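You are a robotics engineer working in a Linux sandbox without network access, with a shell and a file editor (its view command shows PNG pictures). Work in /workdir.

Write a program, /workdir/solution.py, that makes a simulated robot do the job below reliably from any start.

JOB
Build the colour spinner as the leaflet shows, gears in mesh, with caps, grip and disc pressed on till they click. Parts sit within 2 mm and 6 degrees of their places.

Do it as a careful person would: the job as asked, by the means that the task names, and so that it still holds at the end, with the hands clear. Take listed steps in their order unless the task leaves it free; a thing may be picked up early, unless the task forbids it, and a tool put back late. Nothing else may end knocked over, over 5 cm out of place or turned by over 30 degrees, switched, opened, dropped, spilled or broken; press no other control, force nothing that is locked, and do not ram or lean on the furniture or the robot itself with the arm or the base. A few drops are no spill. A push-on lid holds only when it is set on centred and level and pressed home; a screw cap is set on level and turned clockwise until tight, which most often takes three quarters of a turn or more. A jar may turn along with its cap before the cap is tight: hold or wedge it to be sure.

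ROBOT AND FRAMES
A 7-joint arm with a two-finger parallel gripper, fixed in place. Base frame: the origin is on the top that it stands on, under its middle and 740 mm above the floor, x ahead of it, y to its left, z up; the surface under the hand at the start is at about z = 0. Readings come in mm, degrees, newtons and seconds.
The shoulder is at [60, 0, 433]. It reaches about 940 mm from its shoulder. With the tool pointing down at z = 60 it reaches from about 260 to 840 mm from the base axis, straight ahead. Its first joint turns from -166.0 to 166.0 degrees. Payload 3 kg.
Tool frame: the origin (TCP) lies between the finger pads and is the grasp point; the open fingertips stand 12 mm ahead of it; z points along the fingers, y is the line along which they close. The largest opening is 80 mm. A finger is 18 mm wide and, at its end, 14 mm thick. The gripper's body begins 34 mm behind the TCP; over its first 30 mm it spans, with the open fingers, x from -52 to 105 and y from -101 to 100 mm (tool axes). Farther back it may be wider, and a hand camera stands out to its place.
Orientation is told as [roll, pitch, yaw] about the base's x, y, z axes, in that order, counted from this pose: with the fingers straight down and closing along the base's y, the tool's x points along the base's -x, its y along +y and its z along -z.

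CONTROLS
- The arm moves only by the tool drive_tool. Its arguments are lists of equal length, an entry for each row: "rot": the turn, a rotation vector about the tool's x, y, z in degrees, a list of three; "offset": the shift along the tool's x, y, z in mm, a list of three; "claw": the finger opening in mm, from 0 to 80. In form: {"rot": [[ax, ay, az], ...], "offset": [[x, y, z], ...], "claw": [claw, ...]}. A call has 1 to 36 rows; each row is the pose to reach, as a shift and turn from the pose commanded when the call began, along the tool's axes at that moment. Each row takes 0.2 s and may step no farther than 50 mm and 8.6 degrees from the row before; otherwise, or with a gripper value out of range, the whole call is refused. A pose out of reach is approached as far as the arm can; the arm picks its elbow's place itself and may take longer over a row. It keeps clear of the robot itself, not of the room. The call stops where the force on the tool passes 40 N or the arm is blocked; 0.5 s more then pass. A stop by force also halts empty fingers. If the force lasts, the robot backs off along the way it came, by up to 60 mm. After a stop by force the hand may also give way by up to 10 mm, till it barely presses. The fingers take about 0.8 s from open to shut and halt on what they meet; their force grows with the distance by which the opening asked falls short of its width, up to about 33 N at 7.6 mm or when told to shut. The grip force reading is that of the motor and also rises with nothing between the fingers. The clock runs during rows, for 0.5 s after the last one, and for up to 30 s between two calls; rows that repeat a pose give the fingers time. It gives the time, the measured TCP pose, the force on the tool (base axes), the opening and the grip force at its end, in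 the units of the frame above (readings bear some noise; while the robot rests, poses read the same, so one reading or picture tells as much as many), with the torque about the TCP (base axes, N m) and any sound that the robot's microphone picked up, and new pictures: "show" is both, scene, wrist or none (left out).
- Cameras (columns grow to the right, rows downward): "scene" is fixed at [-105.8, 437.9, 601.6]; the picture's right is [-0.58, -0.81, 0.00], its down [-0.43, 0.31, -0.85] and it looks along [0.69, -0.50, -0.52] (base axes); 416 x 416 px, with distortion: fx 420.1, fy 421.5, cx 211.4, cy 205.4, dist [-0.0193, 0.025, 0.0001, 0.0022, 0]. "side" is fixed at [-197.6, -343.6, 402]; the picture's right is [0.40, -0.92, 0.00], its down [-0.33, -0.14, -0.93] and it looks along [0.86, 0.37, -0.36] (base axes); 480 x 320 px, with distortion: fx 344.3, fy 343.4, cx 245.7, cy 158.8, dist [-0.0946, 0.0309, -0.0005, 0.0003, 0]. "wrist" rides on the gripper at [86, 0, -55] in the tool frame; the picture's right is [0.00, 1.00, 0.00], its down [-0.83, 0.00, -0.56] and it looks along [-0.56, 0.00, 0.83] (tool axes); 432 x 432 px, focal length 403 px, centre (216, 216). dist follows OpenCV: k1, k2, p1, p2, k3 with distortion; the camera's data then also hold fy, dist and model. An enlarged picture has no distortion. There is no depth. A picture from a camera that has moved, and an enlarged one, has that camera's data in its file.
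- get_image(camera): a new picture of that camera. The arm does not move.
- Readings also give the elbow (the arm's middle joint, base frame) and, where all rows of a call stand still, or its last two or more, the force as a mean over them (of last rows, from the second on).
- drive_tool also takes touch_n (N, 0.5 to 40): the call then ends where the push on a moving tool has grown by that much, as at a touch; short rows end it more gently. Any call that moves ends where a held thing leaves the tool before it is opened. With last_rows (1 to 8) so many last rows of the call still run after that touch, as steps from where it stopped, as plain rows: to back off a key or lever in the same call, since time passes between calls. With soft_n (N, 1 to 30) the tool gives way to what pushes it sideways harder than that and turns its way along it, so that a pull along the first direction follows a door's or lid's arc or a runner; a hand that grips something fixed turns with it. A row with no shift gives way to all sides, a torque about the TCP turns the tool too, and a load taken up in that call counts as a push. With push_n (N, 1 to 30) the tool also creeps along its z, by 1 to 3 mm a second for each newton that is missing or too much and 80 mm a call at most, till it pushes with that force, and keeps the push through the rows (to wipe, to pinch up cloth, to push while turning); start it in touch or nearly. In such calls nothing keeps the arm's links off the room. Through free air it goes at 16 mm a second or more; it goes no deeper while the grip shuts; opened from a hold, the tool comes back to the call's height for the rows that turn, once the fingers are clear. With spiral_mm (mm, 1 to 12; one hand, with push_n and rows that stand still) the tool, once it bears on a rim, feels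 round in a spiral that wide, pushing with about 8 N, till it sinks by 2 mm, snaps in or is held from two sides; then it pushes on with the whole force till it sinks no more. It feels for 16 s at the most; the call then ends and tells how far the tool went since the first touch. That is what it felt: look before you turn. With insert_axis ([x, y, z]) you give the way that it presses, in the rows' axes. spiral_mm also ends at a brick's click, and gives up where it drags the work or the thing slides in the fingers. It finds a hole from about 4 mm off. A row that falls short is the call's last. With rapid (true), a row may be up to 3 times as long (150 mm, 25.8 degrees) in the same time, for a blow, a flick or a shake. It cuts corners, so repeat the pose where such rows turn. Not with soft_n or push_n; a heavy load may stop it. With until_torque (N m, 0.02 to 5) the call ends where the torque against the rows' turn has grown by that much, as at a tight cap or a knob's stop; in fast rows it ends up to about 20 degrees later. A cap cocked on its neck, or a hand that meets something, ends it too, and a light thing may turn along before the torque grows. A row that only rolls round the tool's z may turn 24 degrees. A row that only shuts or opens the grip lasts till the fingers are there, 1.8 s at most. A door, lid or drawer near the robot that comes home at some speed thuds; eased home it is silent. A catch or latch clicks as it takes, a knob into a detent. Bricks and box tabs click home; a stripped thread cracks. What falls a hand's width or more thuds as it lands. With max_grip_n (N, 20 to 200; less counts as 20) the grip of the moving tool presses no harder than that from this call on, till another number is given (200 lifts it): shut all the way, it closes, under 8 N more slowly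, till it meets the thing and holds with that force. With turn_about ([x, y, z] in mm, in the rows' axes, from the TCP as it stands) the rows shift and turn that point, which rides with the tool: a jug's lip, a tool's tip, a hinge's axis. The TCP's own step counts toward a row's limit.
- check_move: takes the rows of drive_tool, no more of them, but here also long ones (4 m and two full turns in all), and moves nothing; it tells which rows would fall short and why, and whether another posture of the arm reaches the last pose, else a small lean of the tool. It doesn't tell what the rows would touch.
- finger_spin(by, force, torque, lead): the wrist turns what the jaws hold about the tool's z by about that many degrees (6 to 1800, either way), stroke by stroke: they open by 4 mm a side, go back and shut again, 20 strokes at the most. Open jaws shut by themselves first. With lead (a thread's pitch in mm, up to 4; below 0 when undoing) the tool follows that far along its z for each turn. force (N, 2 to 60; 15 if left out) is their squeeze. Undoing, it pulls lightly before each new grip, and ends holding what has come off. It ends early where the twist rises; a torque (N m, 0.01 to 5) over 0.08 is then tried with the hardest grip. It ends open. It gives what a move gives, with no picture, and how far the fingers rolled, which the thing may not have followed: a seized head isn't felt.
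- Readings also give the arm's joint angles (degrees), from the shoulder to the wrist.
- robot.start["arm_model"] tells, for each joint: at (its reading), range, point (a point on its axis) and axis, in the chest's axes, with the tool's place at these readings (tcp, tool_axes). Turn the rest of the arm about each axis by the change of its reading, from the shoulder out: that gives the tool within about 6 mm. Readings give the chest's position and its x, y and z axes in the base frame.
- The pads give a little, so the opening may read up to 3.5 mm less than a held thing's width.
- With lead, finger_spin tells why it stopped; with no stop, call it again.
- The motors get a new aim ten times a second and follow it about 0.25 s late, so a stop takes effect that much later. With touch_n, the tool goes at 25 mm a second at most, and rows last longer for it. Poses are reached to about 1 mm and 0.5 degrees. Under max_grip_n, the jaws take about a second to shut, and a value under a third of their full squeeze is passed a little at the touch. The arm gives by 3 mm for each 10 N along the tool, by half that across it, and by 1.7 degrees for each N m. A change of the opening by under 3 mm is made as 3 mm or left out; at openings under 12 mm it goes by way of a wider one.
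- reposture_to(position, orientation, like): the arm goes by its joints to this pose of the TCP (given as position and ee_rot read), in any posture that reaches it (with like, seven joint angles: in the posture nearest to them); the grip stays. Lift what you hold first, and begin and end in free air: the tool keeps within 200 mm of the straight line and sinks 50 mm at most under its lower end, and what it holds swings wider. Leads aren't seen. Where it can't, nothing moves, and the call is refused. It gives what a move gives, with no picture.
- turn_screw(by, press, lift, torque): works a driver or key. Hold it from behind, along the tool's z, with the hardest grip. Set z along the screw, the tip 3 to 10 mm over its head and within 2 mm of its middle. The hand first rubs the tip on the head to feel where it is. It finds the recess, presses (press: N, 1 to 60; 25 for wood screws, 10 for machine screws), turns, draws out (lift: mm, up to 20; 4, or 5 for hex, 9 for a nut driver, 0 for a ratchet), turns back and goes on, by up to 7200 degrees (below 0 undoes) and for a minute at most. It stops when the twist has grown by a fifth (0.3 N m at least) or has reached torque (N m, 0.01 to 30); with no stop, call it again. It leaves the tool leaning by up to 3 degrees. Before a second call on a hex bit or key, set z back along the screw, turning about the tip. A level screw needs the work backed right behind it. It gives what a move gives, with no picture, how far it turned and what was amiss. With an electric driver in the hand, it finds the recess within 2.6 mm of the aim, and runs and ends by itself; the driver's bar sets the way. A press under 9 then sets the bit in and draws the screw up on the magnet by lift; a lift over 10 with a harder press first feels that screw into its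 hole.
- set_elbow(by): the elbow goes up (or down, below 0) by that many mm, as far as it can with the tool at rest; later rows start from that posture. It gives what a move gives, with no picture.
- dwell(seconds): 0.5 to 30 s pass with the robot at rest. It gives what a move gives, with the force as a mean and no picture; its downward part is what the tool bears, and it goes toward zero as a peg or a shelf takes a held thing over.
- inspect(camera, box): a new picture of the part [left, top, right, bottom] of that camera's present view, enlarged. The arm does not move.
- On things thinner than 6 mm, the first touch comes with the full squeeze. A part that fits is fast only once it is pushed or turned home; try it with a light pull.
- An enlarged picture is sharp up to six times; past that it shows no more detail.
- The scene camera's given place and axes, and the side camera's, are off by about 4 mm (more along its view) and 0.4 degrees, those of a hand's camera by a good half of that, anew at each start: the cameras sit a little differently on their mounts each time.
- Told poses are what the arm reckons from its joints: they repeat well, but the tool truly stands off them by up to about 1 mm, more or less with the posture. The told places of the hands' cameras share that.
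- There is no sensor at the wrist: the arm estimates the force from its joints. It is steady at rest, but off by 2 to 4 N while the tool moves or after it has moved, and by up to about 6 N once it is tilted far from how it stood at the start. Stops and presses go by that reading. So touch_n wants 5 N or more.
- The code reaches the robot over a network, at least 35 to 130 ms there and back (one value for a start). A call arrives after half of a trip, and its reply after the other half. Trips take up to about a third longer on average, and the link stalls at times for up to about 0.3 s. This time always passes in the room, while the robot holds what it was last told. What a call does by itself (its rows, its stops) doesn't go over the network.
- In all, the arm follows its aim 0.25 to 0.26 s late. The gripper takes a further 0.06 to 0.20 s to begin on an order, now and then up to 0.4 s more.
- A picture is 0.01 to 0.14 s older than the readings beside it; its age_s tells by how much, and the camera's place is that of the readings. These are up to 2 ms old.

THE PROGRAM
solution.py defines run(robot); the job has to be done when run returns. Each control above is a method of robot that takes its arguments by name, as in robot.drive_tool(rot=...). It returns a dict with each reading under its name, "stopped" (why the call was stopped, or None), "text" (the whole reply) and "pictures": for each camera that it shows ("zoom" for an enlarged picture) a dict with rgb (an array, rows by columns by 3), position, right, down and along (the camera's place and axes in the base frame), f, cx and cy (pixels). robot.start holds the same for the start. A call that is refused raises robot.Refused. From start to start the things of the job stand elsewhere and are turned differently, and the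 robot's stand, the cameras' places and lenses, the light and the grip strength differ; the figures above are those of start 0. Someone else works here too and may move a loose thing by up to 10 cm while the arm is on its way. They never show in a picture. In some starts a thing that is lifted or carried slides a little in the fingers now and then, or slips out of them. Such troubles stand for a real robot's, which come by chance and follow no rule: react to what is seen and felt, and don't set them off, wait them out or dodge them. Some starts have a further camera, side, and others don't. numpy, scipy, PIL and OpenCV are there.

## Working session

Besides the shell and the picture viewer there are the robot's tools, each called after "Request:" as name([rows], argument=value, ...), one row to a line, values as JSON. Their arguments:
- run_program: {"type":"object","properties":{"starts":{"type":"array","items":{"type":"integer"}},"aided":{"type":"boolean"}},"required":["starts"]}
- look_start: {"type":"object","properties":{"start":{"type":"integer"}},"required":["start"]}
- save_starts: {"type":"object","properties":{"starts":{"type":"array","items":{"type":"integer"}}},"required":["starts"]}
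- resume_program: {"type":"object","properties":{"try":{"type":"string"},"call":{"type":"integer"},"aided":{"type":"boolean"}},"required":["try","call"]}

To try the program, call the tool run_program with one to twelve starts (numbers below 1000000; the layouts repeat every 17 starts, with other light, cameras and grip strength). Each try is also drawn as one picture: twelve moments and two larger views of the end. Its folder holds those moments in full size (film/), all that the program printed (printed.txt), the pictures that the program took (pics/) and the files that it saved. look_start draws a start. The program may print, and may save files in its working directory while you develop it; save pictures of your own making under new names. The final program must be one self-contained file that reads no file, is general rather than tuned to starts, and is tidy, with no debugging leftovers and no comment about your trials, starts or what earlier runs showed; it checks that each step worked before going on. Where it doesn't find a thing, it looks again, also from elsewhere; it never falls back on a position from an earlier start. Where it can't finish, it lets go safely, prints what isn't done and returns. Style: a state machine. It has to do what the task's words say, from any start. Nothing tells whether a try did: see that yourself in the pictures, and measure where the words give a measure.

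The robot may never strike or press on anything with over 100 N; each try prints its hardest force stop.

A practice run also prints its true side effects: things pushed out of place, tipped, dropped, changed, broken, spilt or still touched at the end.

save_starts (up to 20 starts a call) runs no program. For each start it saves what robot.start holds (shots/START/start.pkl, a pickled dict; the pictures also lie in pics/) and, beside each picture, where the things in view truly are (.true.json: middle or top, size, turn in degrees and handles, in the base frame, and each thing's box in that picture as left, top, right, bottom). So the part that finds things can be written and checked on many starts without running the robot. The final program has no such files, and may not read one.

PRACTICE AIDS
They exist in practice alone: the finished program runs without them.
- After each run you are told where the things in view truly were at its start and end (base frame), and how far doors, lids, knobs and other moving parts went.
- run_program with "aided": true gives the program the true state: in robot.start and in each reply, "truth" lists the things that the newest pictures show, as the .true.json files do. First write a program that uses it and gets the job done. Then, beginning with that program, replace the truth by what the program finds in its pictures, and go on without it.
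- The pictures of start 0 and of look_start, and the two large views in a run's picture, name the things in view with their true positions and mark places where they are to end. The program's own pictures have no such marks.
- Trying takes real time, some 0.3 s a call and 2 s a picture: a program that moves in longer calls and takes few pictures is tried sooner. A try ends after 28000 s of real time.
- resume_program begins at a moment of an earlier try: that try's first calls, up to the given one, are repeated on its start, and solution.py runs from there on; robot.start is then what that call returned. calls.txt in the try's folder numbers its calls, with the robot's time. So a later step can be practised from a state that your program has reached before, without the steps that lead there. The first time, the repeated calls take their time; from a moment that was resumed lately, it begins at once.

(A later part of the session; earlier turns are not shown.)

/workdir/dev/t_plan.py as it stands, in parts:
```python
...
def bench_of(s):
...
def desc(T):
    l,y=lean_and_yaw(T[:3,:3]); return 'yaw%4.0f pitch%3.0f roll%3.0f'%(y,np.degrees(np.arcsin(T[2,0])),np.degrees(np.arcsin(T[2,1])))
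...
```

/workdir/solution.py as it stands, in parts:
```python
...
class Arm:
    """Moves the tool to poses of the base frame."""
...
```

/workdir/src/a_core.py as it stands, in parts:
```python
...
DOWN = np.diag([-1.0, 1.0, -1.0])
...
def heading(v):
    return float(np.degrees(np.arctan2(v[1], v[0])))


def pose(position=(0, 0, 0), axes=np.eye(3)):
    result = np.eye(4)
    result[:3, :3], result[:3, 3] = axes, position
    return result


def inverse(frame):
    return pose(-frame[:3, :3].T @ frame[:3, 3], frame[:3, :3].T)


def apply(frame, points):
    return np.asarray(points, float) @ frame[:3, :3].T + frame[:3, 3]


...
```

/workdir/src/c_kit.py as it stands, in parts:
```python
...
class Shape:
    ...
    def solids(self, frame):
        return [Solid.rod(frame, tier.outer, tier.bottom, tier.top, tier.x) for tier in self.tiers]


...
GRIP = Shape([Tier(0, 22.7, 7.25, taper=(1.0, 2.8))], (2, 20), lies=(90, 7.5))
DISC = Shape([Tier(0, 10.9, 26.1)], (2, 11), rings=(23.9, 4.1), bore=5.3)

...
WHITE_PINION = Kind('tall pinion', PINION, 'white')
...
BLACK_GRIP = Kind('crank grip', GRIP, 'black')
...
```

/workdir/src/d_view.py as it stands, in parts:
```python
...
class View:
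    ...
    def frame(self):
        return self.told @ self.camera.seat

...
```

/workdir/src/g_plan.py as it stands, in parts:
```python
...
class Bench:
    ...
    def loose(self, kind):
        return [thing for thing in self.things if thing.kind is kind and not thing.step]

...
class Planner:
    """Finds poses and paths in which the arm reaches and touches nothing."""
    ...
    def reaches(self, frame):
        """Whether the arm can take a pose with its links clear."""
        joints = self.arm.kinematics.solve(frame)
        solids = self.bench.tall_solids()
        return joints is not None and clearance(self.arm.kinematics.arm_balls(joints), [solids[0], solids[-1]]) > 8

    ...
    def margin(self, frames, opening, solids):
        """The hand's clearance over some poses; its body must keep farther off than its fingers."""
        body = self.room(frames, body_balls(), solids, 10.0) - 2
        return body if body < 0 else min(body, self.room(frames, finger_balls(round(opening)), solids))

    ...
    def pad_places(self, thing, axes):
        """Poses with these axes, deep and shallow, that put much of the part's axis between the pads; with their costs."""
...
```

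```bash
cd /workdir && cat src/d_view.py src/e_fit.py src/f_spot.py
```

```text
# ---------------------------------------------------------------- pictures

def blurred(image, sigma):
    return cv2.GaussianBlur(image, (0, 0), sigma)


def sample(image, pixels, outside=None):
    pixels = pixels.astype(np.float32)
    border = dict(borderMode=cv2.BORDER_REPLICATE) if outside is None else dict(borderValue=(outside,) * 3)
    return cv2.remap(image, pixels[..., 0], pixels[..., 1], cv2.INTER_LINEAR, **border)


def grid(frame, low, high, spacing, z):
    """Points on a level of a frame, as the rows (y) and columns (x) of a picture."""
    xs, ys = np.meshgrid(*[np.arange(a, b + spacing / 2, spacing) for a, b in zip(low, high)])
    return apply(frame, np.stack([xs, ys, np.full_like(xs, z)], -1))


class Camera:
    """What is learnt about the wrist camera: its true seat on its mount and its colour balance."""

    def __init__(self):
        self.seat = np.eye(4)
        self.gains = np.ones(3, np.float32)


class View:
    """A picture of the wrist camera."""

    def __init__(self, picture, camera):
        left, _, right = np.linalg.svd(np.stack([picture[key] for key in ('right', 'down', 'along')], 1))
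        self.told = pose(picture['position'], left @ right)
        self.camera, self.raw = camera, picture['rgb'].astype(np.float32)
        self.f, self.centre = picture['f'], np.array([picture['cx'], picture['cy']]) - 0.5
        self.size = np.array(self.raw.shape[1::-1])

    @property
    def frame(self):
        return self.told @ self.camera.seat

    @property
    def eye(self):
        return self.frame[:3, 3]

    @property
    def rgb(self):
        return self.raw * self.camera.gains

    def project(self, points):
        local = apply(inverse(self.frame), points)
        return self.centre + self.f * local[..., :2] / np.maximum(local[..., 2:], 1)

    def ray(self, pixels):
        return np.insert((np.asarray(pixels, float) - self.centre) / self.f, 2, 1, -1) @ self.frame[:3, :3].T

    def ground(self, pixels, z):
        ray = self.ray(pixels)
        return self.eye + ray * (z - self.eye[2]) / np.minimum(ray[..., 2:], -0.05)

    def scale(self, point):
        """Pixels per mm at a point."""
        return self.f / apply(inverse(self.frame), point)[2]

    def shows(self, pixels, margin=0):
        return ((pixels >= margin) & (pixels <= self.size - 1 - margin)).all(-1)

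    def hidden(self, points, solids):
        """Which points lie behind one of the solids."""
        points = np.asarray(points, float)
        result = np.zeros(len(points), bool)
        ways = self.eye - points
        ways /= np.linalg.norm(ways, axis=1, keepdims=True)
        for solid in solids:
            along = ((solid.middle - points) * ways).sum(1)
            near = ~result & (np.linalg.norm(points + along[:, None] * ways - solid.middle, axis=1) < solid.reach)
            steps = np.maximum(along[near, None] + np.linspace(-solid.reach, solid.reach, 31), 1.0)
            result[near] = solid.distance(points[near, None] + steps[..., None] * ways[near, None]).min(1, initial=1) < 0
        return result


def likeness(rgb, colour, grey=100.0):
    """How much each pixel looks like a part of that colour: above 0 where it does. Grey is the board's brightness."""
    logs = np.log((rgb + 8) / np.float32(grey + 8))
    red, blue = logs[..., 0] - logs[..., 1], logs[..., 2] - logs[..., 1]
    tint = 2 * np.maximum(np.hypot(red, blue) - 0.12, 0)
    if colour == 'white':
        return logs[..., 2] - tint
    if colour == 'black':
        return -logs.max(-1) - tint - 0.3
    if colour == 'rainbow':
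        return logs.max(-1)
    hue, least = colour
    cos, sin = np.cos(np.radians(hue)), np.sin(np.radians(hue))
    along, across = red * cos + blue * sin, np.abs(blue * cos - red * sin)
    return np.clip(along - least - 3 * np.maximum(across - 0.15 * along, 0), -0.5, 0.5)


# ---------------------------------------------------------------- the plate

def find_plate(view):
    """The plate's frame by its dark top and white marks, and how well they match (up to 1)."""
    spacing = 2.0
    points = grid(np.eye(4), (-96, -48), (96, 48), spacing / 4, 0)[..., :2]
    template = np.where((np.abs(points) < PLATE[1][:2]).all(-1), 0.0, 0.3)
    for middle, half, area in MARKS:
        template[(np.abs(points - middle) < half).all(-1)] = 1.2 * area / (4 * half[0] * half[1])
    template = cv2.resize(template.astype(np.float32), (97, 49), interpolation=cv2.INTER_AREA)
    bright = blurred(np.log(view.rgb.min(-1) + 8), 0.8)
    centre = view.ground(view.size / 2, PLATE_TOP) * (1, 1, 0)
    best = (0.0, None)
    for yaw in np.arange(0, 360, 3):
        points = grid(pose(centre, turn(Z * yaw)), (-340, -340), (340, 340), spacing, PLATE_TOP)
        pixels = view.project(points)
        scores = cv2.matchTemplate(sample(bright, pixels), template, cv2.TM_CCOEFF_NORMED)
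        rows, columns = scores.shape
        inside = view.shows(pixels)
        scores *= inside[24:24 + rows, 4:4 + columns] & inside[24:24 + rows, 92:92 + columns]
        _, score, _, (column, row) = cv2.minMaxLoc(scores)
        if score > best[0]:
            best = (score, pose(points[row + 24, column + 48] * (1, 1, 0), turn(Z * yaw)))
    return best


def see_marks(view, plate, slack, blockers=()):
    """The marks that the picture shows whole near where they should be: their places on the plate, and their pixels."""
    bright = np.log(view.rgb.min(-1) + 8)
    found = []
    for middle, half, area in MARKS:
        middle, reach = np.array(middle), np.array(half) + slack + 1
        points = grid(plate, middle - reach, middle + reach, 0.2, PLATE_TOP)
        pixels = view.project(points)
        patch = np.exp(sample(bright, pixels))
        low, high = np.percentile(patch, (20, 99.5))
        count, labels, stats, _ = cv2.connectedComponentsWithStats((patch > (low + high) / 2).astype(np.uint8))
        if count < 2 or high < 1.4 * low:
            continue
        misfits = np.abs(np.log(stats[1:, 4] * 0.04 / area))
        blob = labels == 1 + misfits.argmin()
        whole = view.shows(pixels[blob], 2).all() and not view.hidden(points[blob][::20], blockers).any()
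        if whole and misfits.min() < (0.08 if area > 100 else 0.3) and not blob[[0, -1]].any() and not blob[:, [0, -1]].any():
            found.append((np.r_[middle, PLATE_TOP], view.project(points[blob].mean(0))))
    return found


def adjust(sightings, plate, camera=None):
    """The plate's frame that best explains the marks seen, and the misfit. Given the camera, its seat is found too."""
    def residuals(values):
        frame = plate @ pose(values[:3], turn(Z * values[3]))
        if camera:
            camera.seat = pose(values[4:7], turn(values[7:]))
        errors = [(view.project(apply(frame, place)) - pixel) / view.scale(frame[:3, 3])
                  for view, marks in sightings for place, pixel in marks]
        priors = [frame[2, 3] / 1.0, *(values[4:7] / 2.5), *(values[7:] / 0.3)] if camera else [values[2] / 0.02]
        return np.r_[np.ravel(errors) / 0.3, priors]

    solution = least_squares(residuals, np.zeros(10 if camera else 4), loss='soft_l1', diff_step=None)
    misfit = 0.3 * float(np.percentile(np.abs(residuals(solution.x)[:-7 if camera else -1]), 80))
    return plate @ pose(solution.x[:3], turn(Z * solution.x[3])), misfit


def board_grey(view, plate):
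    """The colour of the board as the picture has it."""
    pixels = view.project(grid(plate, BOARD[0][:2] + 8, BOARD[1][:2] - 8, 4, BOARD_TOP))
    return np.median(sample(view.raw, pixels)[view.shows(pixels)], axis=0)


# ---------------------------------------------------------------- fitting a part's outline to a picture

INNER, OUTER, HOLE = range(3)
CHANCE = 0.25
GOOD_FIT = 0.45


@dataclass
class Outline:
    """Points of a part's visible edges, their outward normals in the picture, and the sorts of these edges."""
    points: np.ndarray
    normals: np.ndarray
    sorts: np.ndarray


@dataclass
class Fit:
    """A fitted pose. Quality is the mean evidence on its outline; merit also grows with the outline's length."""
    frame: np.ndarray
    quality: float = 0.0
    merit: float = 0.0


def best_of(fits):
    return max(fits, key=lambda fit: fit.merit)


def spun(frame, angle):
    return frame @ pose(axes=turn(Z * angle))


def outline(shape, frame, view, density, blockers=()):
    """The edges that a part at this pose shows, with so many points to a length of its size."""
    eye = apply(inverse(frame), view.eye)
    pieces = [piece for piece in shape.pieces if piece.facing * unit(eye - piece.corners[0])[2] >= 0.15 * piece.hole]
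    pieces.sort(key=lambda piece: (-abs(eye[2] - piece.level), -gap(piece.corners.mean(0), eye)))
    middle = apply(frame, shape.middle)
    centre, zoom = view.project(middle), 150 / (shape.size * view.scale(middle))
    corners = np.vstack([piece.corners for piece in pieces])
    pixels = (view.project(apply(frame, corners)) - centre) * zoom + 200
    canvas = np.zeros((400, 400), np.uint8)
    segments, first = [], 0
    for number, piece in enumerate(pieces, 1):
        last = first + len(piece.corners)
        hull = first + cv2.convexHull(pixels[first:last].astype(np.float32), returnPoints=False)[:, 0]
        cv2.fillConvexPoly(canvas, np.round(pixels[hull] * 16).astype(np.int32), number, shift=4)
        segments += [(start, end, number, piece.hole) for start, end in zip(hull, np.roll(hull, -1))]
        first = last
    segments = np.array(segments)
    lengths = np.linalg.norm(pixels[segments[:, 1]] - pixels[segments[:, 0]], axis=1) + 1e-9
    marks = np.arange(0.5, lengths.sum() - 0.5, 150 / density)
    chosen = np.searchsorted(np.cumsum(lengths), marks)
    starts, ends, owners, holes = segments[chosen].T
    share = ((marks - np.cumsum(lengths)[chosen]) / lengths[chosen] + 1)[:, None]
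    points, spots = [values[starts] * (1 - share) + values[ends] * share for values in (corners, pixels)]
    normals = (pixels[ends] - pixels[starts])[:, ::-1] * (1, -1) / lengths[chosen, None]

    def drawn(offset):
        columns, rows = np.clip(np.round(spots + offset * normals), 0, 399).astype(int).T
        return canvas[rows, columns]

    keep = (drawn(-1.5) <= owners) & (drawn(2.5) < owners) & view.shows((spots - 200) / zoom + centre, 4)
    keep[keep] = ~view.hidden(apply(frame, points[keep]), blockers)
    sorts = np.where(holes, HOLE, np.where(drawn(2.5), INNER, OUTER))
    return Outline(points[keep], normals[keep], sorts[keep])


def slopes(view, kind, sigma):
    """The steps across and down the picture: of its three channels, as shares, and of its likeness to the part."""
    sigma, rgb = max(sigma, 0.8), view.rgb
    layers = np.dstack([blurred(rgb, sigma), 2 * blurred(likeness(blurred(rgb, sigma), kind.colour), 2 * sigma)])
    levels = np.dstack([blurred(rgb, 6 * sigma) + 12, np.ones_like(rgb[..., 0])])
    return [cv2.Sobel(layers, -1, *order, scale=2.5 * np.hypot(sigma, 1.3) / 8) / levels for order in ((1, 0), (0, 1))]


def evidence(across, down, normals, sorts):
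    """Evidence for edges, and the steps across them.

    A silhouette has the part's colour on its inside, and a hole is darker than its rim.
    """
    cos, sin = normals[..., :1], normals[..., 1:]
    normal, along = across * cos + down * sin, down * cos - across * sin
    step = np.linalg.norm(normal[..., :3], axis=-1)
    edge = np.maximum(step - 0.8 * np.linalg.norm(along[..., :3], axis=-1), 0)
    edge /= edge + 0.12
    signed = normal / (np.abs(normal) + np.abs(along) + 0.12)
    return np.choose(sorts, [0.8 * edge, edge * (0.55 - 0.55 * signed[..., 3]), signed[..., :3].mean(-1)]), step


class Fitter:
    """Fits one kind of part, expected within slack mm of a spot, to a picture."""

    def __init__(self, view, kind, spot, slack, blockers=()):
        self.view, self.shape, self.blockers = view, kind.shape, blockers
        self.scale = view.scale(spot)
        self.slopes = slopes(view, kind, 0.12 * self.scale)
        cell = max(0.3, kind.shape.size / 45)
        self.stride, self.span = cell * self.scale, int(slack / cell) + 1
        ticks = [np.arange(-self.span, size / self.stride + self.span + 1) * self.stride for size in view.size]
        across, down = [sample(layer, np.stack(np.meshgrid(*ticks), -1), 0) for layer in slopes(view, kind, self.stride)]
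        maps = np.array([[evidence(across, down, normal[:2], sort)[0] for normal in ring(1, 0, 16)]
                         for sort in (INNER, OUTER, HOLE)], np.float32)
        self.windows = np.lib.stride_tricks.sliding_window_view(maps, (2 * self.span + 1,) * 2, (2, 3))

    def slide(self, guess):
        """Slides the outline of a guessed pose over the picture, at the same height, to where it fits best."""
        line = outline(self.shape, guess, self.view, 9, self.blockers)
        if len(line.points) < 12:
            return Fit(guess)
        columns, rows = np.round(self.view.project(apply(guess, line.points)) / self.stride).astype(int).T
        ways = np.round(np.arctan2(line.normals[:, 1], line.normals[:, 0]) * 8 / np.pi).astype(int) % 16
        _, quality, _, cell = cv2.minMaxLoc(self.windows[line.sorts, ways, rows, columns].mean(0))
        middle = apply(guess, self.shape.middle)
        moved = self.view.ground(self.view.project(middle) + (np.array(cell) - self.span) * self.stride, middle[2])
        return Fit(shifted(guess, moved - middle), quality, (quality - CHANCE) * len(line.points))

    def profile(self, frame, line, offsets):
        pixels = self.view.project(apply(frame, line.points))[:, None] + offsets[:, None] * line.normals[:, None]
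        return evidence(*[sample(layer, pixels, 0) for layer in self.slopes], line.normals[:, None], line.sorts[:, None])

    def score(self, frame):
        line = outline(self.shape, frame, self.view, 25, self.blockers)
        if len(line.points) < 30:
            return Fit(frame)
        quality = float(self.profile(frame, line, np.array([-0.08, 0, 0.08]) * self.scale)[0].max(1).mean())
        return Fit(frame, quality, (quality - CHANCE) * len(line.points))

    def refine(self, first, freedom, axes):
        """Settles a pose on the nearest edges. Freedom holds the likely shifts and turns along the axes."""
        middle = apply(first, self.shape.middle)
        spread = np.r_[freedom, 10.0 if self.shape.pitch else 1e-3]

        def posed(values):
            values = values * spread
            rotation = turn(axes @ values[3:6]) @ first[:3, :3] @ turn(Z * values[6])
            return pose(middle + axes @ values[:3] - rotation @ self.shape.middle, rotation)

        values = np.zeros(7)
        for reach in (1.2, 0.8, 0.5, 0.35, 0.25):
            line = outline(self.shape, posed(values), self.view, 25, self.blockers)
            if len(line.points) < 30:
                return Fit(first)
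            offsets = np.linspace(-reach, reach, 25)
            strength, step = self.profile(posed(values), line, offsets * self.scale)
            strength *= (step >= np.roll(step, 1, 1)) & (step > np.roll(step, -1, 1)) & (np.abs(offsets) < reach)
            peak = (strength * (1 - 0.4 * (offsets / reach) ** 2)).argmax(1)
            weights = np.maximum(strength[np.arange(len(peak)), peak], 0) * 2800 / len(peak)
            pixels = [self.view.project(apply(posed(values + 1e-3 * step), line.points)) for step in np.eye(8, 7)]
            rates = ((pixels[:7] - pixels[7]) * line.normals).sum(-1) / (1e-3 * self.scale)
            change = np.zeros(7)
            for width in (reach, reach / 2, reach / 3):
                trusted = rates * weights / (1 + ((offsets[peak] - change @ rates) / width) ** 2)
                change = np.linalg.solve(trusted @ rates.T + np.eye(7), trusted @ offsets[peak] - values)
            values += change
        return self.score(posed(values))

    def fit(self, guesses, freedom, axes=np.eye(3)):
        """The best fit near any of the guessed poses, with the turn of its teeth."""
        pitch, period = self.shape.pitch, self.shape.period
        if pitch:
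            guesses = [spun(guess, pitch * share) for guess in guesses for share in (0, 1 / 3, 2 / 3)]
        starts = sorted(map(self.slide, guesses), key=lambda fit: -fit.merit)[:3]
        best = best_of(self.refine(start.frame, freedom, axes) for start in starts)
        if pitch and period > pitch and best.merit > 0:
            best = best_of(self.score(spun(best.frame, angle)) for angle in np.arange(0, period, pitch))
            best = self.refine(best.frame, freedom, axes)
        return best


def support(plate, point, margin=0.0):
    """The height of the plate, the board or the table under a point."""
    place = apply(inverse(plate), point)[:2]
    tops = [high[2] for low, high in (BOARD, PLATE) if ((place > low[:2] - margin) & (place < high[:2] + margin)).all()]
    return plate[2, 3] + max(tops, default=0.0)


def centred(shape, middle, axes):
    return pose(middle - axes @ shape.middle, axes)


def reversed_pose(shape, frame):
    return centred(shape, apply(frame, shape.middle), frame[:3, :3] @ turn(X * 180))


def fit_loose(view, kind, spot, plate, slack, blockers=()):
    """Fits a part that rests on the board or the table, upright or otherwise, near the ray through a spot."""
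    shape, fitter, resting = kind.shape, Fitter(view, kind, spot, slack, blockers), (5, 5, 0.15, 0.3, 0.3, 10)
    attitudes = [([np.eye(3)], shape.height / 2, 1.0), ([turn(X * 180)], shape.height / 2, 0.75)]
    if shape.lies:
        attitudes.append(([turn(Z * yaw) @ turn(Y * shape.lies[0]) for yaw in range(0, 360, 15)], shape.lies[1], 1.0))
    fits = [Fit(centred(shape, spot, np.eye(3)))]
    for (turns, height, odds), level in product(attitudes, plate[2, 3] + np.array([0, BOARD_TOP, PLATE_TOP])):
        middle = view.ground(view.project(spot), level + height)
        if support(plate, middle, -slack - 5) <= level <= support(plate, middle, slack + 5):
            fit = fitter.fit([centred(shape, middle, axes) for axes in turns], resting)
            if len(turns) > 1 and len(shape.tiers) == 1:
                fit = best_of([fit, fitter.refine(reversed_pose(shape, fit.frame), resting, np.eye(3))])
            middle = apply(fit.frame, shape.middle)
            rests = support(plate, middle, -4) <= level <= support(plate, middle, 4)
            fits.append(Fit(fit.frame, fit.quality, fit.merit * odds * (1.0 if rests else 0.7)))
    best = best_of(fits)
    if shape.pitch or best.quality < GOOD_FIT:
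        for first in sorted(fits, key=lambda fit: -fit.merit)[:2]:
            middle, axes = apply(first.frame, shape.middle), first.frame[:3, :3]
            leans = [turn(way * lean) @ axes for way in ring(1, 0, 8) for lean in (12, 24)] + [axes]
            fit = fitter.fit([centred(shape, middle, lean) for lean in leans], (5, 5, 4, 6, 6, 10))
            fits.append(Fit(fit.frame, fit.quality, fit.merit * (0.85 if fit.frame[2, 2] > -0.7 else 0.6)))
    return best_of(fits)


# ---------------------------------------------------------------- spotting things from above

def spot_parts(view, plate, kinds, blockers):
    """Places where a patch stands out like one of the kinds of parts, as (contrast, kind, place)."""
    spacing, border = 1.5, 40
    points = grid(plate, (-500, -260), (500, 300), spacing, BOARD_TOP)
    pixels = view.project(points)
    rgb, grey = sample(view.rgb, pixels), board_grey(view, plate)[1]
    inner = (slice(border, -border),) * 2
    spots = []
    for kind in kinds:
        shape = kind.shape
        core = 0.7 * shape.radius if shape.lies is None else min(0.6 * shape.radius, 6)
        if kind.colour == 'rainbow':
            hues = np.log(rgb + 8) - np.log(rgb + 8).mean(-1, keepdims=True)
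            contrast = (patch_mean(np.linalg.norm(hues, axis=-1), core / spacing)
                        - np.linalg.norm(patch_mean(hues, core / spacing), axis=-1) - 0.1)
        else:
            middle = patch_mean(likeness(rgb, kind.colour, grey), core / spacing)
            offsets = np.round(ring((shape.size + core + 3) / spacing, 0, 12)[:, :2]).astype(int)
            round_about = np.sort([np.roll(middle, offset, (0, 1)) for offset in offsets], 0)
            contrast = np.minimum(middle - round_about[-4], middle + 0.25)
        contrast = blurred(contrast * view.shows(pixels, 3), 1.5)
        peaks = contrast == cv2.dilate(contrast, np.ones((int(2 * shape.size / spacing),) * 2))
        for row, column in np.argwhere((peaks & (contrast > 0.2))[inner]) + border:
            place = view.ground(pixels[row, column], support(plate, points[row, column]) + 0.6 * shape.height)
            if not view.hidden([place, view.ground(pixels[row, column], place[2] / 2)], blockers).any():
                spots.append((float(contrast[row, column]), kind, place))
    return spots


def patch_mean(image, radius):
    patch = cv2.getStructuringElement(cv2.MORPH_ELLIPSE, (2 * round(radius) + 1,) * 2).astype(np.float32)
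    return cv2.filter2D(image, -1, patch / patch.sum())


def find_leaflet(views, plate):
    """The frame of the leaflet's lower edge, with y away from the plate, and how much of that edge was seen."""
    spacing, half = 2.0, int(LEAFLET_WIDTH / 4)
    papers = []
    for view in views:
        papers.append(np.clip(4 * likeness(view.rgb, 'white', board_grey(view, plate)[1]), -1, 1))
    template = np.zeros((10, 2 * half + 21), np.float32)
    template[:5, 10:-10], template[6:9, 10:-10], template[6:9, :9], template[6:9, -9:] = -1 / 5, 1 / 3, -1 / 3, -1 / 3
    best = (0.0, None)
    for yaw in np.arange(-30, 30.1, 1.0):
        frame = plate @ pose((0, 180, 0), turn(Z * yaw))
        points = grid(frame, (-500, -120), (500, 120), spacing, 0)
        plans = np.array([sample(paper, view.project(points), 0) for view, paper in zip(views, papers)])
        scores = cv2.matchTemplate(plans.sum(0) / np.maximum((plans != 0).sum(0), 1).astype(np.float32), template, cv2.TM_CCORR)
        _, score, _, (column, row) = cv2.minMaxLoc(scores / (4 * half))
        if score > best[0]:
            best = (score, pose(points[row + 5, column + half + 10], frame[:3, :3]))
    return best
```

```bash
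cd /workdir && cat dev/lib.py dev/data.py dev/draw.py dev/t_plan.py dev/collect.py dev/t_spot.py; ls runs; ls runs/* | head -40
```

```text
import sys,glob,os
for _f in sorted(glob.glob('/workdir/src/*.py')):
    exec(compile(open(_f).read(),_f,'exec'))
sys.path.insert(0,'/workdir/dev')
from data import *
np.set_printoptions(precision=2,suppress=True,linewidth=170)
import pickle,glob,numpy as np,cv2
def load(pat='runs/010_*'):
    return {int(d.split('start')[1]):pickle.load(open(d+'/log.pkl','rb')) for d in sorted(glob.glob(pat))}
def sheet(ims,cols,sz,out='pics/g.png',labels=None):
    L=[]
    for n,i in enumerate(ims):
        h,w=i.shape[:2]; k=sz/max(h,w); i=cv2.resize(np.clip(i,0,255).astype(np.uint8),None,fx=k,fy=k,interpolation=cv2.INTER_AREA if k<1 else cv2.INTER_CUBIC)
        if i.ndim==2: i=np.dstack([i]*3)
        c=np.zeros((sz,sz,3),np.uint8); c[:min(sz,i.shape[0]),:min(sz,i.shape[1])]=i[:sz,:sz,::-1]
        if labels: cv2.putText(c,str(labels[n]),(3,12),0,0.4,(0,255,255),1)
        L.append(c)
    while len(L)%cols: L.append(L[0]*0)
    cv2.imwrite(out,np.vstack([np.hstack(L[r:r+cols]) for r in range(0,len(L),cols)]))
def overlay(view,kind,frame,blockers=(),text=''):
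    im=np.clip(view.raw,0,255).astype(np.uint8).copy()
    l=outline(kind.shape,frame,view,25,blockers)
    for p,o in zip(view.project(apply(frame,l.points)),l.sorts):
        cv2.circle(im,(int(p[0]*16),int(p[1]*16)),16,[(0,255,255),(255,0,255),(255,255,255)][o],-1,cv2.LINE_AA,4)
    if text: cv2.putText(im,text,(4,424),0,0.7,(255,255,255),2)
    return im
exec(open('dev/lib.py').read())
import time,json
D=load(); CAL=pickle.load(open('dev/cal.pkl','rb'))
class R: start=pickle.load(open('shots/0/start.pkl','rb'))
def bench_of(s):
    d=D[s]; cam=Camera(); cam.seat,cam.gains,P=CAL[s]; b=Bench(); b.plate=P
    b.leaflet=find_leaflet([View(e['pic'],cam) for e in d['log'] if e['name']=='survey'],P)[1]
    for e in d['log']:
        if e['name']!='part': continue
        t=e['truth']; v=View(e['pic'],cam); C=np.array(t['centre'],float)
        if t['name']=='double gear':
            c=sample(v.rgb,v.project(C)[None,None]+[[[40,-40]]])[0,0]; kind=BLUE_GEAR if c[2]>c[0] else YELLOW_GEAR
        else: kind=[k for k in KINDS if k.name==t['name']][0]
        b.things.append(Thing(kind,fit_loose(v,kind,C,P,5).frame))
    return b
def desc(T):
    l,y=lean_and_yaw(T[:3,:3]); return 'yaw%4.0f pitch%3.0f roll%3.0f'%(y,np.degrees(np.arcsin(T[2,0])),np.degrees(np.arcsin(T[2,1])))
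if __name__=='__main__':
  for s in map(int,sys.argv[1:]):
    b=bench_of(s); arm=Arm(R); pl=Planner(arm,b); print('--',s)
    for st in STEPS:
        th=b.loose(st.kind)[0]
        for n in range(4):
            t0=time.time(); g=pl.grasp(th); t1=time.time()
            if g is None: print(st,'NO GRASP',th.middle,'%.1fs'%(t1-t0)); break
            r=pl.route(g.hover,hand_balls(round(g.opening)),b.solids()); arm.aim=g.hover
            held=inverse(g.tool)@th.frame; m=apply(held,th.kind.shape.middle); a=held[:3,2]*(1,0,1); held=centred(th.kind.shape,m*(1,0,1),turn(swing(held[:3,2],a))@held[:3,:3])
            p=pl.fitting(th,held,st) or pl.setting_down(th,held); t2=time.time()
            print('%-14s'%th.kind.name,desc(g.tool),'op%3.0f'%g.opening,held[:3,3],'|',(desc(p.tool)+(' FIT' if p.final else ' down t%.0f'%angle_between((p.tool@held)[:3,2],Z))) if p else 'NO PLACE','' if r else 'NO ROUTE','%.1f %.1fs'%(t1-t0,t2-t1))
            if not p: break
            if pl.route(p.hover,hand_balls(20),b.solids(th)) is None: print('  NO ROUTE 2')
            arm.aim=p.hover; F=p.tool@held
            if p.final: th.frame=F; break
            sh=th.kind.shape
            th.frame=pose((*F[:2,3],b.plate[2,3]+12)) if F[2,2]>.7 else centred(sh,np.r_[apply(F,sh.middle)[:2],b.plate[2,3]+12+sh.lies[1]],turn(Z*heading(F[:3,2]))@turn(Y*sh.lies[0]))
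        if not (g and p and p.final): th.frame=b.seat(st)[0]
        th.step=st
import pickle
def run(robot):
    arm=Arm(robot); K=arm.kinematics; log=[]
    truth={}
    def note(r):
        for t in r.get('truth',[]):
            if 'size' in t: truth[(t['name'],round(t['centre'][0]/20),round(t['centre'][1]/20))]=t
    note(robot.start)
    def shot(name,box=None,**k):
        r=robot.get_image(camera='wrist') if box is None else robot.inspect(camera='wrist',box=box)
        note(r); log.append(dict(name=name,pic=list(r['pictures'].values())[0],at=arm.at,**k))
    def zoom(name,P,rad,**k):
        v=apply(inverse(arm.at@CAMERA_MOUNT),P); h=int(min(215,max(36,403*rad/v[2]))); u=np.clip(216+403*v[:2]/v[2],h,432-h).astype(int)
        shot(name,[int(u[0]-h),int(u[1]-h),int(u[0]+h),int(u[1]+h)],**k)
    def get(n): return [t for t in truth.values() if t['name']==n]
    t=get('gear plate')[0]; PL=pose(t['centre'][:2]+[0],turn(Z*t['yaw']))
    def solids():
        s=list(STAND)+[Solid.box(PL,(-330,-140,0),(330,60,65)),Solid.box(PL,(-85,-38,0),(85,38,80))]
        for t in get('colour spinner leaflet')[:1]:
            F=pose(t['centre'][:2]+[0],turn(Z*t['yaw']))@pose((0,-97,0),turn(X*-27))
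            s.append(Solid.box(F,(-215,-8,0),(215,150,305)))
        return s
    def travel(T,q):
        S=solids()
        for h in (140,180,230,300,370):
            a=shifted(arm.aim,Z*max(0,h-arm.aim[2,3])); b=shifted(T,Z*max(0,h-T[2,3]))
            mid=arm.arc(a,b)
            if min(clearance(moved_balls(f,hand_balls(80)),S) for f in mid)>10: break
        P=arm.line(arm.aim,a)+mid+arm.line(b,T)+[T]
        if not arm.can_follow(P):
            print('  cannot follow',np.round(T[:3,3]),np.round(q),arm.reply['joint angles'])
            arm.move(a); ok=arm.reposture(b,q); print('  reposture',ok); arm.move(T)
        else: arm.follow(P)
        if not arm.arrived: print('  not arrived',np.round((arm.at-T)[:3,3],1),arm.stopped)
        open("q.txt","a").write(f"{np.round(q)} {np.round(arm.reply["joint angles"])}\n")
    def look(P,d,slant,yaws):
        S=solids(); best=[]
        for yaw in yaws:
            for s in (0,10,20,30):
              for sg in (1,-1):
                R=tool_axes(yaw,CAMERA_SLANT-slant+s*sg); C=pose((0,0,0),R)@CAMERA_MOUNT
                T=pose(P-C[:3,3]-C[:3,2]*d,R)
                best.append((s*5+abs(K.unwound(T)[1]-K.unwound(arm.at)[1])*.3,T))
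        for c,T in sorted(best,key=lambda e:e[0]):
            if clearance(moved_balls(T,hand_balls(80)),S)<15: continue
            ray=np.linspace(P,apply(T@CAMERA_MOUNT,(0,0,0)),30)
            if clearance(as_balls(ray,0),STAND)<3: continue
            q=K.solve(T)
            if q is None or clearance(K.arm_balls(q),S[3:])<10: continue
            travel(T,q); return True
        print('no view',P); return False
    arm.move(shifted(arm.at,Z*max(0,390-arm.at[2,3])))
    az=heading(PL[:3,3]); az=45*round(az/45)
    look(turn(Z*az)@(480,0,0),570,8,[az]); shot('search')
    yaw=heading(-PL[:3,0])
    for x in (-220,0,220):
        look(apply(PL,(x,10,0)),470,0,[yaw]); shot('survey')
    for dy,sl,d in ((0,34,230),(90,34,230),(180,34,230),(90,5,230),(0,50,230),(0,34,170)):
        if look(apply(PL,(0,-15,22)),d,sl,[yaw+dy]): arm.rest(); zoom('plate',apply(PL,(0,-15,22)),95)
    names=('tall pinion','short spacer','medium spacer','long spacer','double gear','crank gear','axle cap','crank grip','colour disc')
    parts=sorted([t for t in truth.values() if t['name'] in names],key=lambda t:apply(inverse(PL),t['centre'])[0])
    done=[]
    for t in parts:
        P=np.array(t['centre'],float)
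        if any(gap(P,d)<12 for d in done): continue
        done.append(P)
        if look(P,220,34.2,np.arange(0,360,30)+len(done)*7):
            if len(done)%2: shot('look')
            zoom('part',P,max(t['size'])/2+10,truth=t)
    pickle.dump(dict(log=log,truth=list(truth.values())),open('log.pkl','wb'))
exec(open('dev/lib.py').read())
import time
D=load(); CAL=pickle.load(open('dev/cal.pkl','rb'))
for s,d in D.items():
    cam=Camera(); cam.seat,cam.gains,P=CAL[s]
    E=[e for e in d['log'] if e['name']=='survey']; V=[View(e['pic'],cam) for e in E]
    t0=time.time(); sc,F=find_leaflet(V,P)
    LS=[Solid.box(F@pose(axes=turn(X*-27)),(-215,-5,0),(215,150,305)),Solid.box(P,(-88,-41,0),(88,41,30))]
    parts=[t for t in d['truth'] if any(k in t['name'] for k in('pinion','spacer','gear','cap','grip','disc')) and 'plate' not in t['name'] and 'board' not in t['name']]
    got={}; false={}
    for v,e in zip(V,E):
        FB=[Solid.box(e['at'],(-12,s_*53-15,-34),(12,s_*53+15,14)) for s_ in(-1,1)]
        for c,k,p in spot_parts(v,P,KINDS,STAND+LS+FB):
            m=[i for i,t in enumerate(parts) if gap(t['centre'],p)<k.shape.size+3 and (t['name']==k.name or t['name']=='double gear' and k.shape is DOUBLE_GEAR)]
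            if m: got.setdefault(m[0],[]).append((round(c,2),round(gap(parts[m[0]]['centre'],p))))
            elif not any(gap(t['centre'],p)<26 and t['size'][0]>40 for t in parts): false.setdefault(k.name[-6:],[]).append((round(c,2),*np.round(apply(inverse(P),p)[:2]).astype(int).tolist()))
    print(s,'%.2f'%sc,'missed',[(t['name'],np.round(apply(inverse(P),t['centre'])[:2])) for i,t in enumerate(parts) if i not in got],' '.join(parts[i]['name'][-4:]+':%.2f/%d'%max(g) for i,g in got.items()))
    print('    ',{k:(len(f),sorted(f)[-2:]) for k,f in false.items()})
002_start12
003_start10
004_start0
005_start0
006_start0
007_start0
008_start0
009_start16
010_start18
010_start19
010_start21
010_start22
010_start28
010_start31
010_start32
010_start33
runs/002_start12:
calls.txt
film
film.png
pics
printed.txt
solution.py

runs/003_start10:
calls.txt
film
film.png
log.pkl
pics
printed.txt
solution.py

runs/004_start0:
calls.txt
film
film.png
log.pkl
pics
printed.txt
solution.py

runs/005_start0:
calls.txt
film
film.png
log.pkl
pics
printed.txt
solution.py

runs/006_start0:
calls.txt
film
film.png
log.pkl
```

View /workdir/start0/pics/000_scene.png

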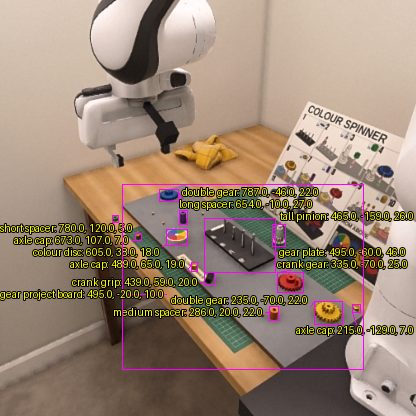

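```bash
cd /workdir && ls pics runs/002_start12/pics runs/003_start10/pics; cat runs/008_start0/solution.py | head -120; cat runs/008_start0/printed.txt | head -30
```

```text
pics:
g.png
h.png
leaf.png
scenes0.png
scenes1.png

runs/002_start12/pics:
000_scene.json
000_scene.png
000_side.json
000_side.png
000_wrist.json
000_wrist.png
001_zoom.json
001_zoom.png
002_zoom.json
002_zoom.png
003_zoom.json
003_zoom.png
004_zoom.json
004_zoom.png
005_zoom.json
005_zoom.png
006_zoom.json
006_zoom.png
007_zoom.json
007_zoom.png
008_zoom.json
008_zoom.png
009_zoom.json
009_zoom.png
010_zoom.json
010_zoom.png

runs/003_start10/pics:
000_scene.json
000_scene.png
000_side.json
000_side.png
000_wrist.json
000_wrist.png
003_zoom.json
003_zoom.png
006_zoom.json
006_zoom.png
008_zoom.json
008_zoom.png
010_zoom.json
010_zoom.png
012_zoom.json
012_zoom.png
015_zoom.json
015_zoom.png
017_zoom.json
017_zoom.png
019_zoom.json
019_zoom.png
022_wrist.json
022_wrist.png
023_zoom.json
023_zoom.png
import numpy as np, cv2, pickle, json
from scipy.spatial.transform import Rotation as Rot
R0=np.diag([-1.,1.,-1.])
def rpy(r,p,y): return Rot.from_euler('xyz',[r,p,y],degrees=True).as_matrix()@R0
def torpy(R): return Rot.from_matrix(R@R0).as_euler('xyz',degrees=True)
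CAMP=np.array([86.,0,-55]); CAMZ=np.array([-0.562,0,0.827])
class A:
    def __init__(s,robot):
        s.r=robot; s.last=robot.start; s.claw=80.; s.log=[]
        s.p=np.array(s.last['position'],float); s.R=rpy(*s.last['ee_rot'])
        s.cp,s.cR=s.p.copy(),s.R.copy()
    def upd(s,r):
        s.last=r; s.p=np.array(r['position'],float); s.R=rpy(*r['ee_rot'])
        if r.get('stopped'): print('STOP',r['stopped']); s.cp,s.cR=s.p.copy(),s.R.copy()
        return r
    def go(s,p=None,R=None,claw=None,step=40,rstep=8,hold=0,**kw):
        p=s.cp if p is None else np.array(p,float); R=s.cR if R is None else R
        if claw is not None: s.claw=claw
        while True:
            d=s.cR.T@(p-s.cp); w=Rot.from_matrix(s.cR.T@R).as_rotvec(degrees=True)
            n=int(max(1,np.ceil(np.linalg.norm(d)/step),np.ceil(np.linalg.norm(w)/rstep)))
            m=min(n,36-hold); f=[(i+1)/n for i in range(m)]; f+=[f[-1]]*hold
            s.cp=s.cp+s.cR@d*f[-1]; s.cR=s.cR@Rot.from_rotvec(w*f[-1],degrees=True).as_matrix()
            r=s.upd(s.r.drive_tool(rot=[(w*t).tolist() for t in f],offset=[(d*t).tolist() for t in f],claw=[s.claw]*len(f),**kw))
            if m==n or r['stopped']: return r
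    def pr(s,tag=''):
        r=s.last
        print(tag,'t',r['time'],'p',r['position'],'err',np.round(s.p-s.cp,2),'rot',r['ee_rot'],'F',r['contact_force'],'M',r['moment'],'op',r['opening'],'gf',r['grasp_force'],'q',r['joint angles'])
    def lookat(s,X,R,dist):
        return s.go(np.array(X)-R@(CAMP+CAMZ*dist),R)
    def zoom(s,X,rad,name=None):
        c=s.p+s.R@CAMP; v=s.R.T@(np.array(X)-c)
        z=v@CAMZ; u=216+403*v[1]/z; w=216+403*(v@np.array([-0.827,0,-0.562]))/z; h=max(36,403*rad/z)
        u=np.clip(u,h,432-h); w=np.clip(w,h,432-h)
        r=s.r.inspect(camera='wrist',box=[int(u-h),int(w-h),int(u-h)+int(2*h),int(w-h)+int(2*h)])
        p=r['pictures']['zoom']; s.log.append(dict(name=name,pic=p,p=s.p,R=s.R,truth=r.get('truth')))
        return p
    def save(s): pickle.dump(s.log,open('log.pkl','wb'))
def rz(y): return Rot.from_euler('z',y,degrees=True).as_matrix()
def run(robot):
    a=A(robot)
    def go(p=None,R=None,**k):
        a.cp,a.cR=a.p.copy(),a.R.copy()
        r=a.go(p,R,**k)
        extra=[l for l in r['text'].split('\n') if l.split(':')[0] not in('time','position','ee_rot','contact_force','moment','opening','grasp_force','joint angles','elbow','chest position','chest axes','mean force') and not l.startswith(('joints allow','stopped in'))]
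        if extra: print('   >>',extra,[k for k in r if k not in robot.start])
        return r
    def pr(t): r=a.last; print(t,r['time'],r['position'],r['ee_rot'],r['contact_force'],r['opening'],r['grasp_force'])
    def held(n): a.zoom(a.p+a.R@[0,0,10],22,n)
    def pick(n,X,zt,w,R,dx=0):
        P=np.array([X[0],X[1],zt+12.])+R[:,0]*dx
        go([a.p[0],a.p[1],140]); go([P[0],P[1],140],R,claw=w+14); go(P+[0,0,20],R); go(P,R,step=10,hold=1); held(n+'0')
        go(P,R,claw=0,hold=1); pr(n+' grasp'); held(n+'1'); go([P[0],P[1],140],R); pr(' lifted')
    def put(n,x,zb,ztop,off,R,w,force=6,y=-60):
        go([x,y,140],R); go([x,y,ztop+off+5],R,hold=1); go([x,y,ztop+off+4],R)
        r=go([x,y,zb+off-1.5],R,step=5,touch_n=force); pr(n+' down want %.1f'%(zb+off))
        return r
    def rel(w): go(claw=w+10,hold=1); go(a.p+[0,0,50])
    ax=[495+52,495+17.35,495-17.35,495-52]; R=rpy(0,0,0)
    pick('pinion',[465,-159],28,14,R); put('pinion',ax[0],22,62,40,R,14); rel(14)
    pick('green',[780,120],2,16,R,dx=1.5); put('green',ax[1],22,59,14,R,16); held('g'); rel(16)
    pick('blue',[787,-46],21.5,23,rpy(0,0,0)); put('blue',ax[1],32,59,21.5,R,23); a.zoom([ax[1],-60,40],40,'b'); rel(23)
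    Rt=rpy(0,20,0)
    pick('orange',[286,20],20,16,Rt,dx=3); held('o')
    a.save()
pinion grasp 7.2 [464.5, -159.3, 40.3] [0.0, -0.2, 0.2] [0.3, 1.8, 1.3] 13.3 33.2
 lifted 8.6 [465.3, -159.4, 139.4] [0.3, 0.2, -0.4] [1.6, -0.1, -0.5] 13.3 32.6
STOP stopped in row 3: the force on the tool changed by as much as was asked; the commanded pose now lies on the row's line, as far along as the tool got
pinion down want 62.0 13.1 [547.3, -59.9, 100.4] [0.0, -0.2, -0.2] [0.0, 1.6, 0.3] 13.3 33.0
green grasp 22.4 [779.2, 119.4, 14.7] [0.1, -0.3, -0.1] [2.6, 0.9, -0.8] 15.0 32.7
 lifted 24.0 [777.5, 120.6, 139.3] [0.0, 0.1, -0.1] [0.6, 1.1, -2.4] 15.0 33.0
STOP stopped in row 9: the force on the tool changed by as much as was asked; the commanded pose now lies on the row's line, as far along as the tool got
green down want 36.0 31.1 [512.1, -59.9, 36.3] [0.0, 0.0, 0.1] [-0.3, 0.5, -1.7] 15.0 32.5
blue grasp 40.6 [787.0, -46.1, 33.3] [0.1, 0.0, 0.1] [0.2, 0.7, 0.4] 22.1 33.1
 lifted 42.0 [786.7, -45.3, 139.9] [0.0, 0.1, 0.1] [1.1, 1.0, -1.3] 22.1 32.9
blue down want 53.5 48.1 [512.7, -59.8, 53.1] [-0.3, -0.2, 0.1] [1.3, 1.6, -0.3] 22.1 33.0
orange grasp 57.2 [283.4, 20.0, 33.2] [0.1, 20.0, -0.3] [-1.3, 3.6, -0.1] 15.3 33.1
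 lifted 58.6 [282.3, 19.6, 139.4] [-0.3, 19.7, 0.1] [1.9, 1.3, -0.9] 15.3 33.2
```

View /workdir/pics/leaf.png

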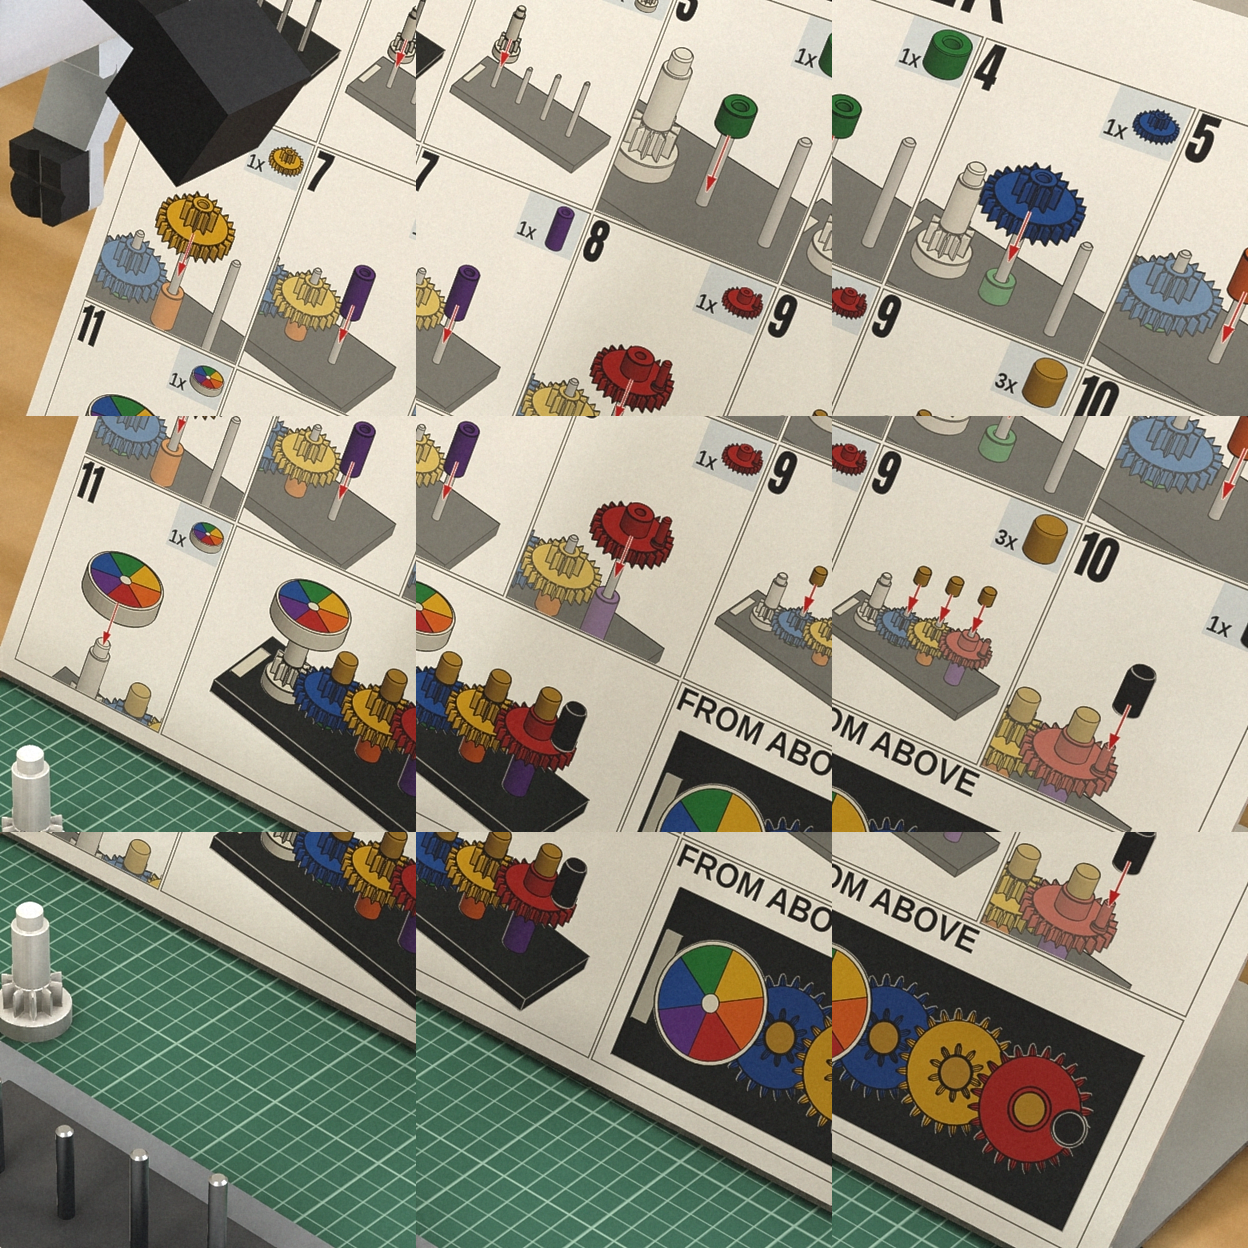

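```bash
cd /workdir && sed -i 's/DISC = Shape(\[Tier(0, 10.9, 26.1)\], (2, 11)/DISC = Shape([Tier(0, 10.9, 26.1)], (2, 10.9)/' src/c_kit.py && cat > dev/t_dbg.py <<'E'
exec(open('dev/t_plan.py').read().split("if __name__")[0])
b=bench_of(int(sys.argv[1])); arm=Arm(R); pl=Planner(arm,b)
kind=dict(g=BLACK_GRIP,p=WHITE_PINION)[sys.argv[2]]
th=b.loose(kind)[0]; print(th.frame, apply(inverse(b.plate),th.middle))
sh=kind.shape; solids=b.solids(th); own=sh.solids(th.frame)
level=th.frame[:3,:3].T@Z
for spin in (0,180):
  for pitch in (-60,-50,-45,-40,40,50,60,65,70,75,80):
    axes=th.frame[:3,:3]@Rotation.from_euler('ZXY',(heading(level)+spin,0,pitch),degrees=True).as_matrix()@DOWN
    if -axes[2,2]<.5: continue
    for c,tool in pl.pad_places(th,axes)[:1]:
        print(spin,pitch,desc(tool),'c%.1f'%c,(inverse(tool)@th.frame)[:3,3],'h%.1f'%tool[2,3],'own %.1f'%pl.margin([tool],30,own),'sol %.1f'%pl.margin([tool],30,solids),pl.reaches(tool),pl.reaches(tool@pose(-Z*55)))
E
python3 dev/t_dbg.py 21 g; python3 dev/t_dbg.py 18 p
```

```text
[[ -0.     0.3    0.95 532.04]
 [ -0.     0.95  -0.3  311.96]
 [ -1.    -0.    -0.     8.27]
 [  0.     0.     0.     1.  ]] [-110.    107.02    7.51]
0 40 yaw 163 pitch-50 roll -0 c2.4 [-3.36 -0.   15.96] h16.0 own 7.8 sol -31.4 False False
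0 50 yaw 163 pitch-40 roll -0 c2.4 [-6.96 -0.   16.36] h16.3 own 7.8 sol -36.6 False False
0 60 yaw 163 pitch-30 roll -0 c2.2 [-8.26  0.   14.5 ] h16.7 own 7.8 sol -30.4 True True
0 65 yaw 163 pitch-25 roll -0 c1.8 [-8.78  0.   13.49] h16.8 own 7.8 sol -24.0 True True
0 70 yaw 163 pitch-20 roll -0 c1.5 [-10.22   0.    12.45] h16.5 own 7.8 sol -17.7 True True
0 75 yaw 163 pitch-15 roll -0 c1.4 [-8.56  0.   10.36] h16.1 own 7.8 sol -8.5 True True
0 80 yaw 163 pitch-10 roll -0 c1.3 [-9.8  -0.    9.26] h15.7 own 7.8 sol -1.1 True True
180 -60 yaw -17 pitch 30 roll -0 c2.2 [ 8.26  0.   14.5 ] h16.7 own 7.8 sol 2.2 True True
180 -50 yaw -17 pitch 40 roll -0 c2.4 [ 6.96  0.   16.36] h16.3 own 7.8 sol -14.0 False False
180 -45 yaw -17 pitch 45 roll -0 c2.8 [ 5.19  0.   17.19] h16.8 own 7.7 sol -21.5 False False
180 -40 yaw -17 pitch 50 roll -0 c2.4 [ 3.36  0.   15.96] h16.0 own 7.8 sol -28.2 False False
[[   0.47    0.43   -0.77  345.29]
 [  -0.32   -0.73   -0.61 -564.44]
 [  -0.82    0.53   -0.21   17.14]
 [   0.      0.      0.      1.  ]] [-145.92  118.63   11.  ]
0 50 yaw  38 pitch-52 roll -0 c1.0 [-20.58   0.    24.14] h15.8 own 3.3 sol -29.9 False False
0 60 yaw  38 pitch-42 roll -0 c1.1 [-27.18   0.    23.  ] h16.1 own 4.6 sol -19.2 False False
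0 65 yaw  38 pitch-37 roll -0 c1.0 [-25.63   0.    18.21] h16.3 own 3.3 sol -9.6 False False
0 70 yaw  38 pitch-32 roll -0 c1.0 [-25.83   0.    15.31] h16.5 own 3.3 sol 0.1 False False
0 75 yaw  38 pitch-27 roll -0 c0.9 [-27.77   0.    13.32] h16.4 own 3.3 sol 1.8 True True
0 80 yaw  38 pitch-22 roll -0 c0.9 [-27.45   0.    10.25] h16.4 own 3.3 sol 1.9 True True
180 -60 yaw-142 pitch 42 roll  0 c1.1 [27.18  0.   23.  ] h16.1 own 4.6 sol -10.7 False False
180 -50 yaw-142 pitch 52 roll  0 c1.0 [20.58  0.   24.14] h15.8 own 3.3 sol -25.9 False False
180 -45 yaw-142 pitch 57 roll  0 c1.0 [18.46  0.   25.46] h15.6 own 3.3 sol -32.0 False False
```

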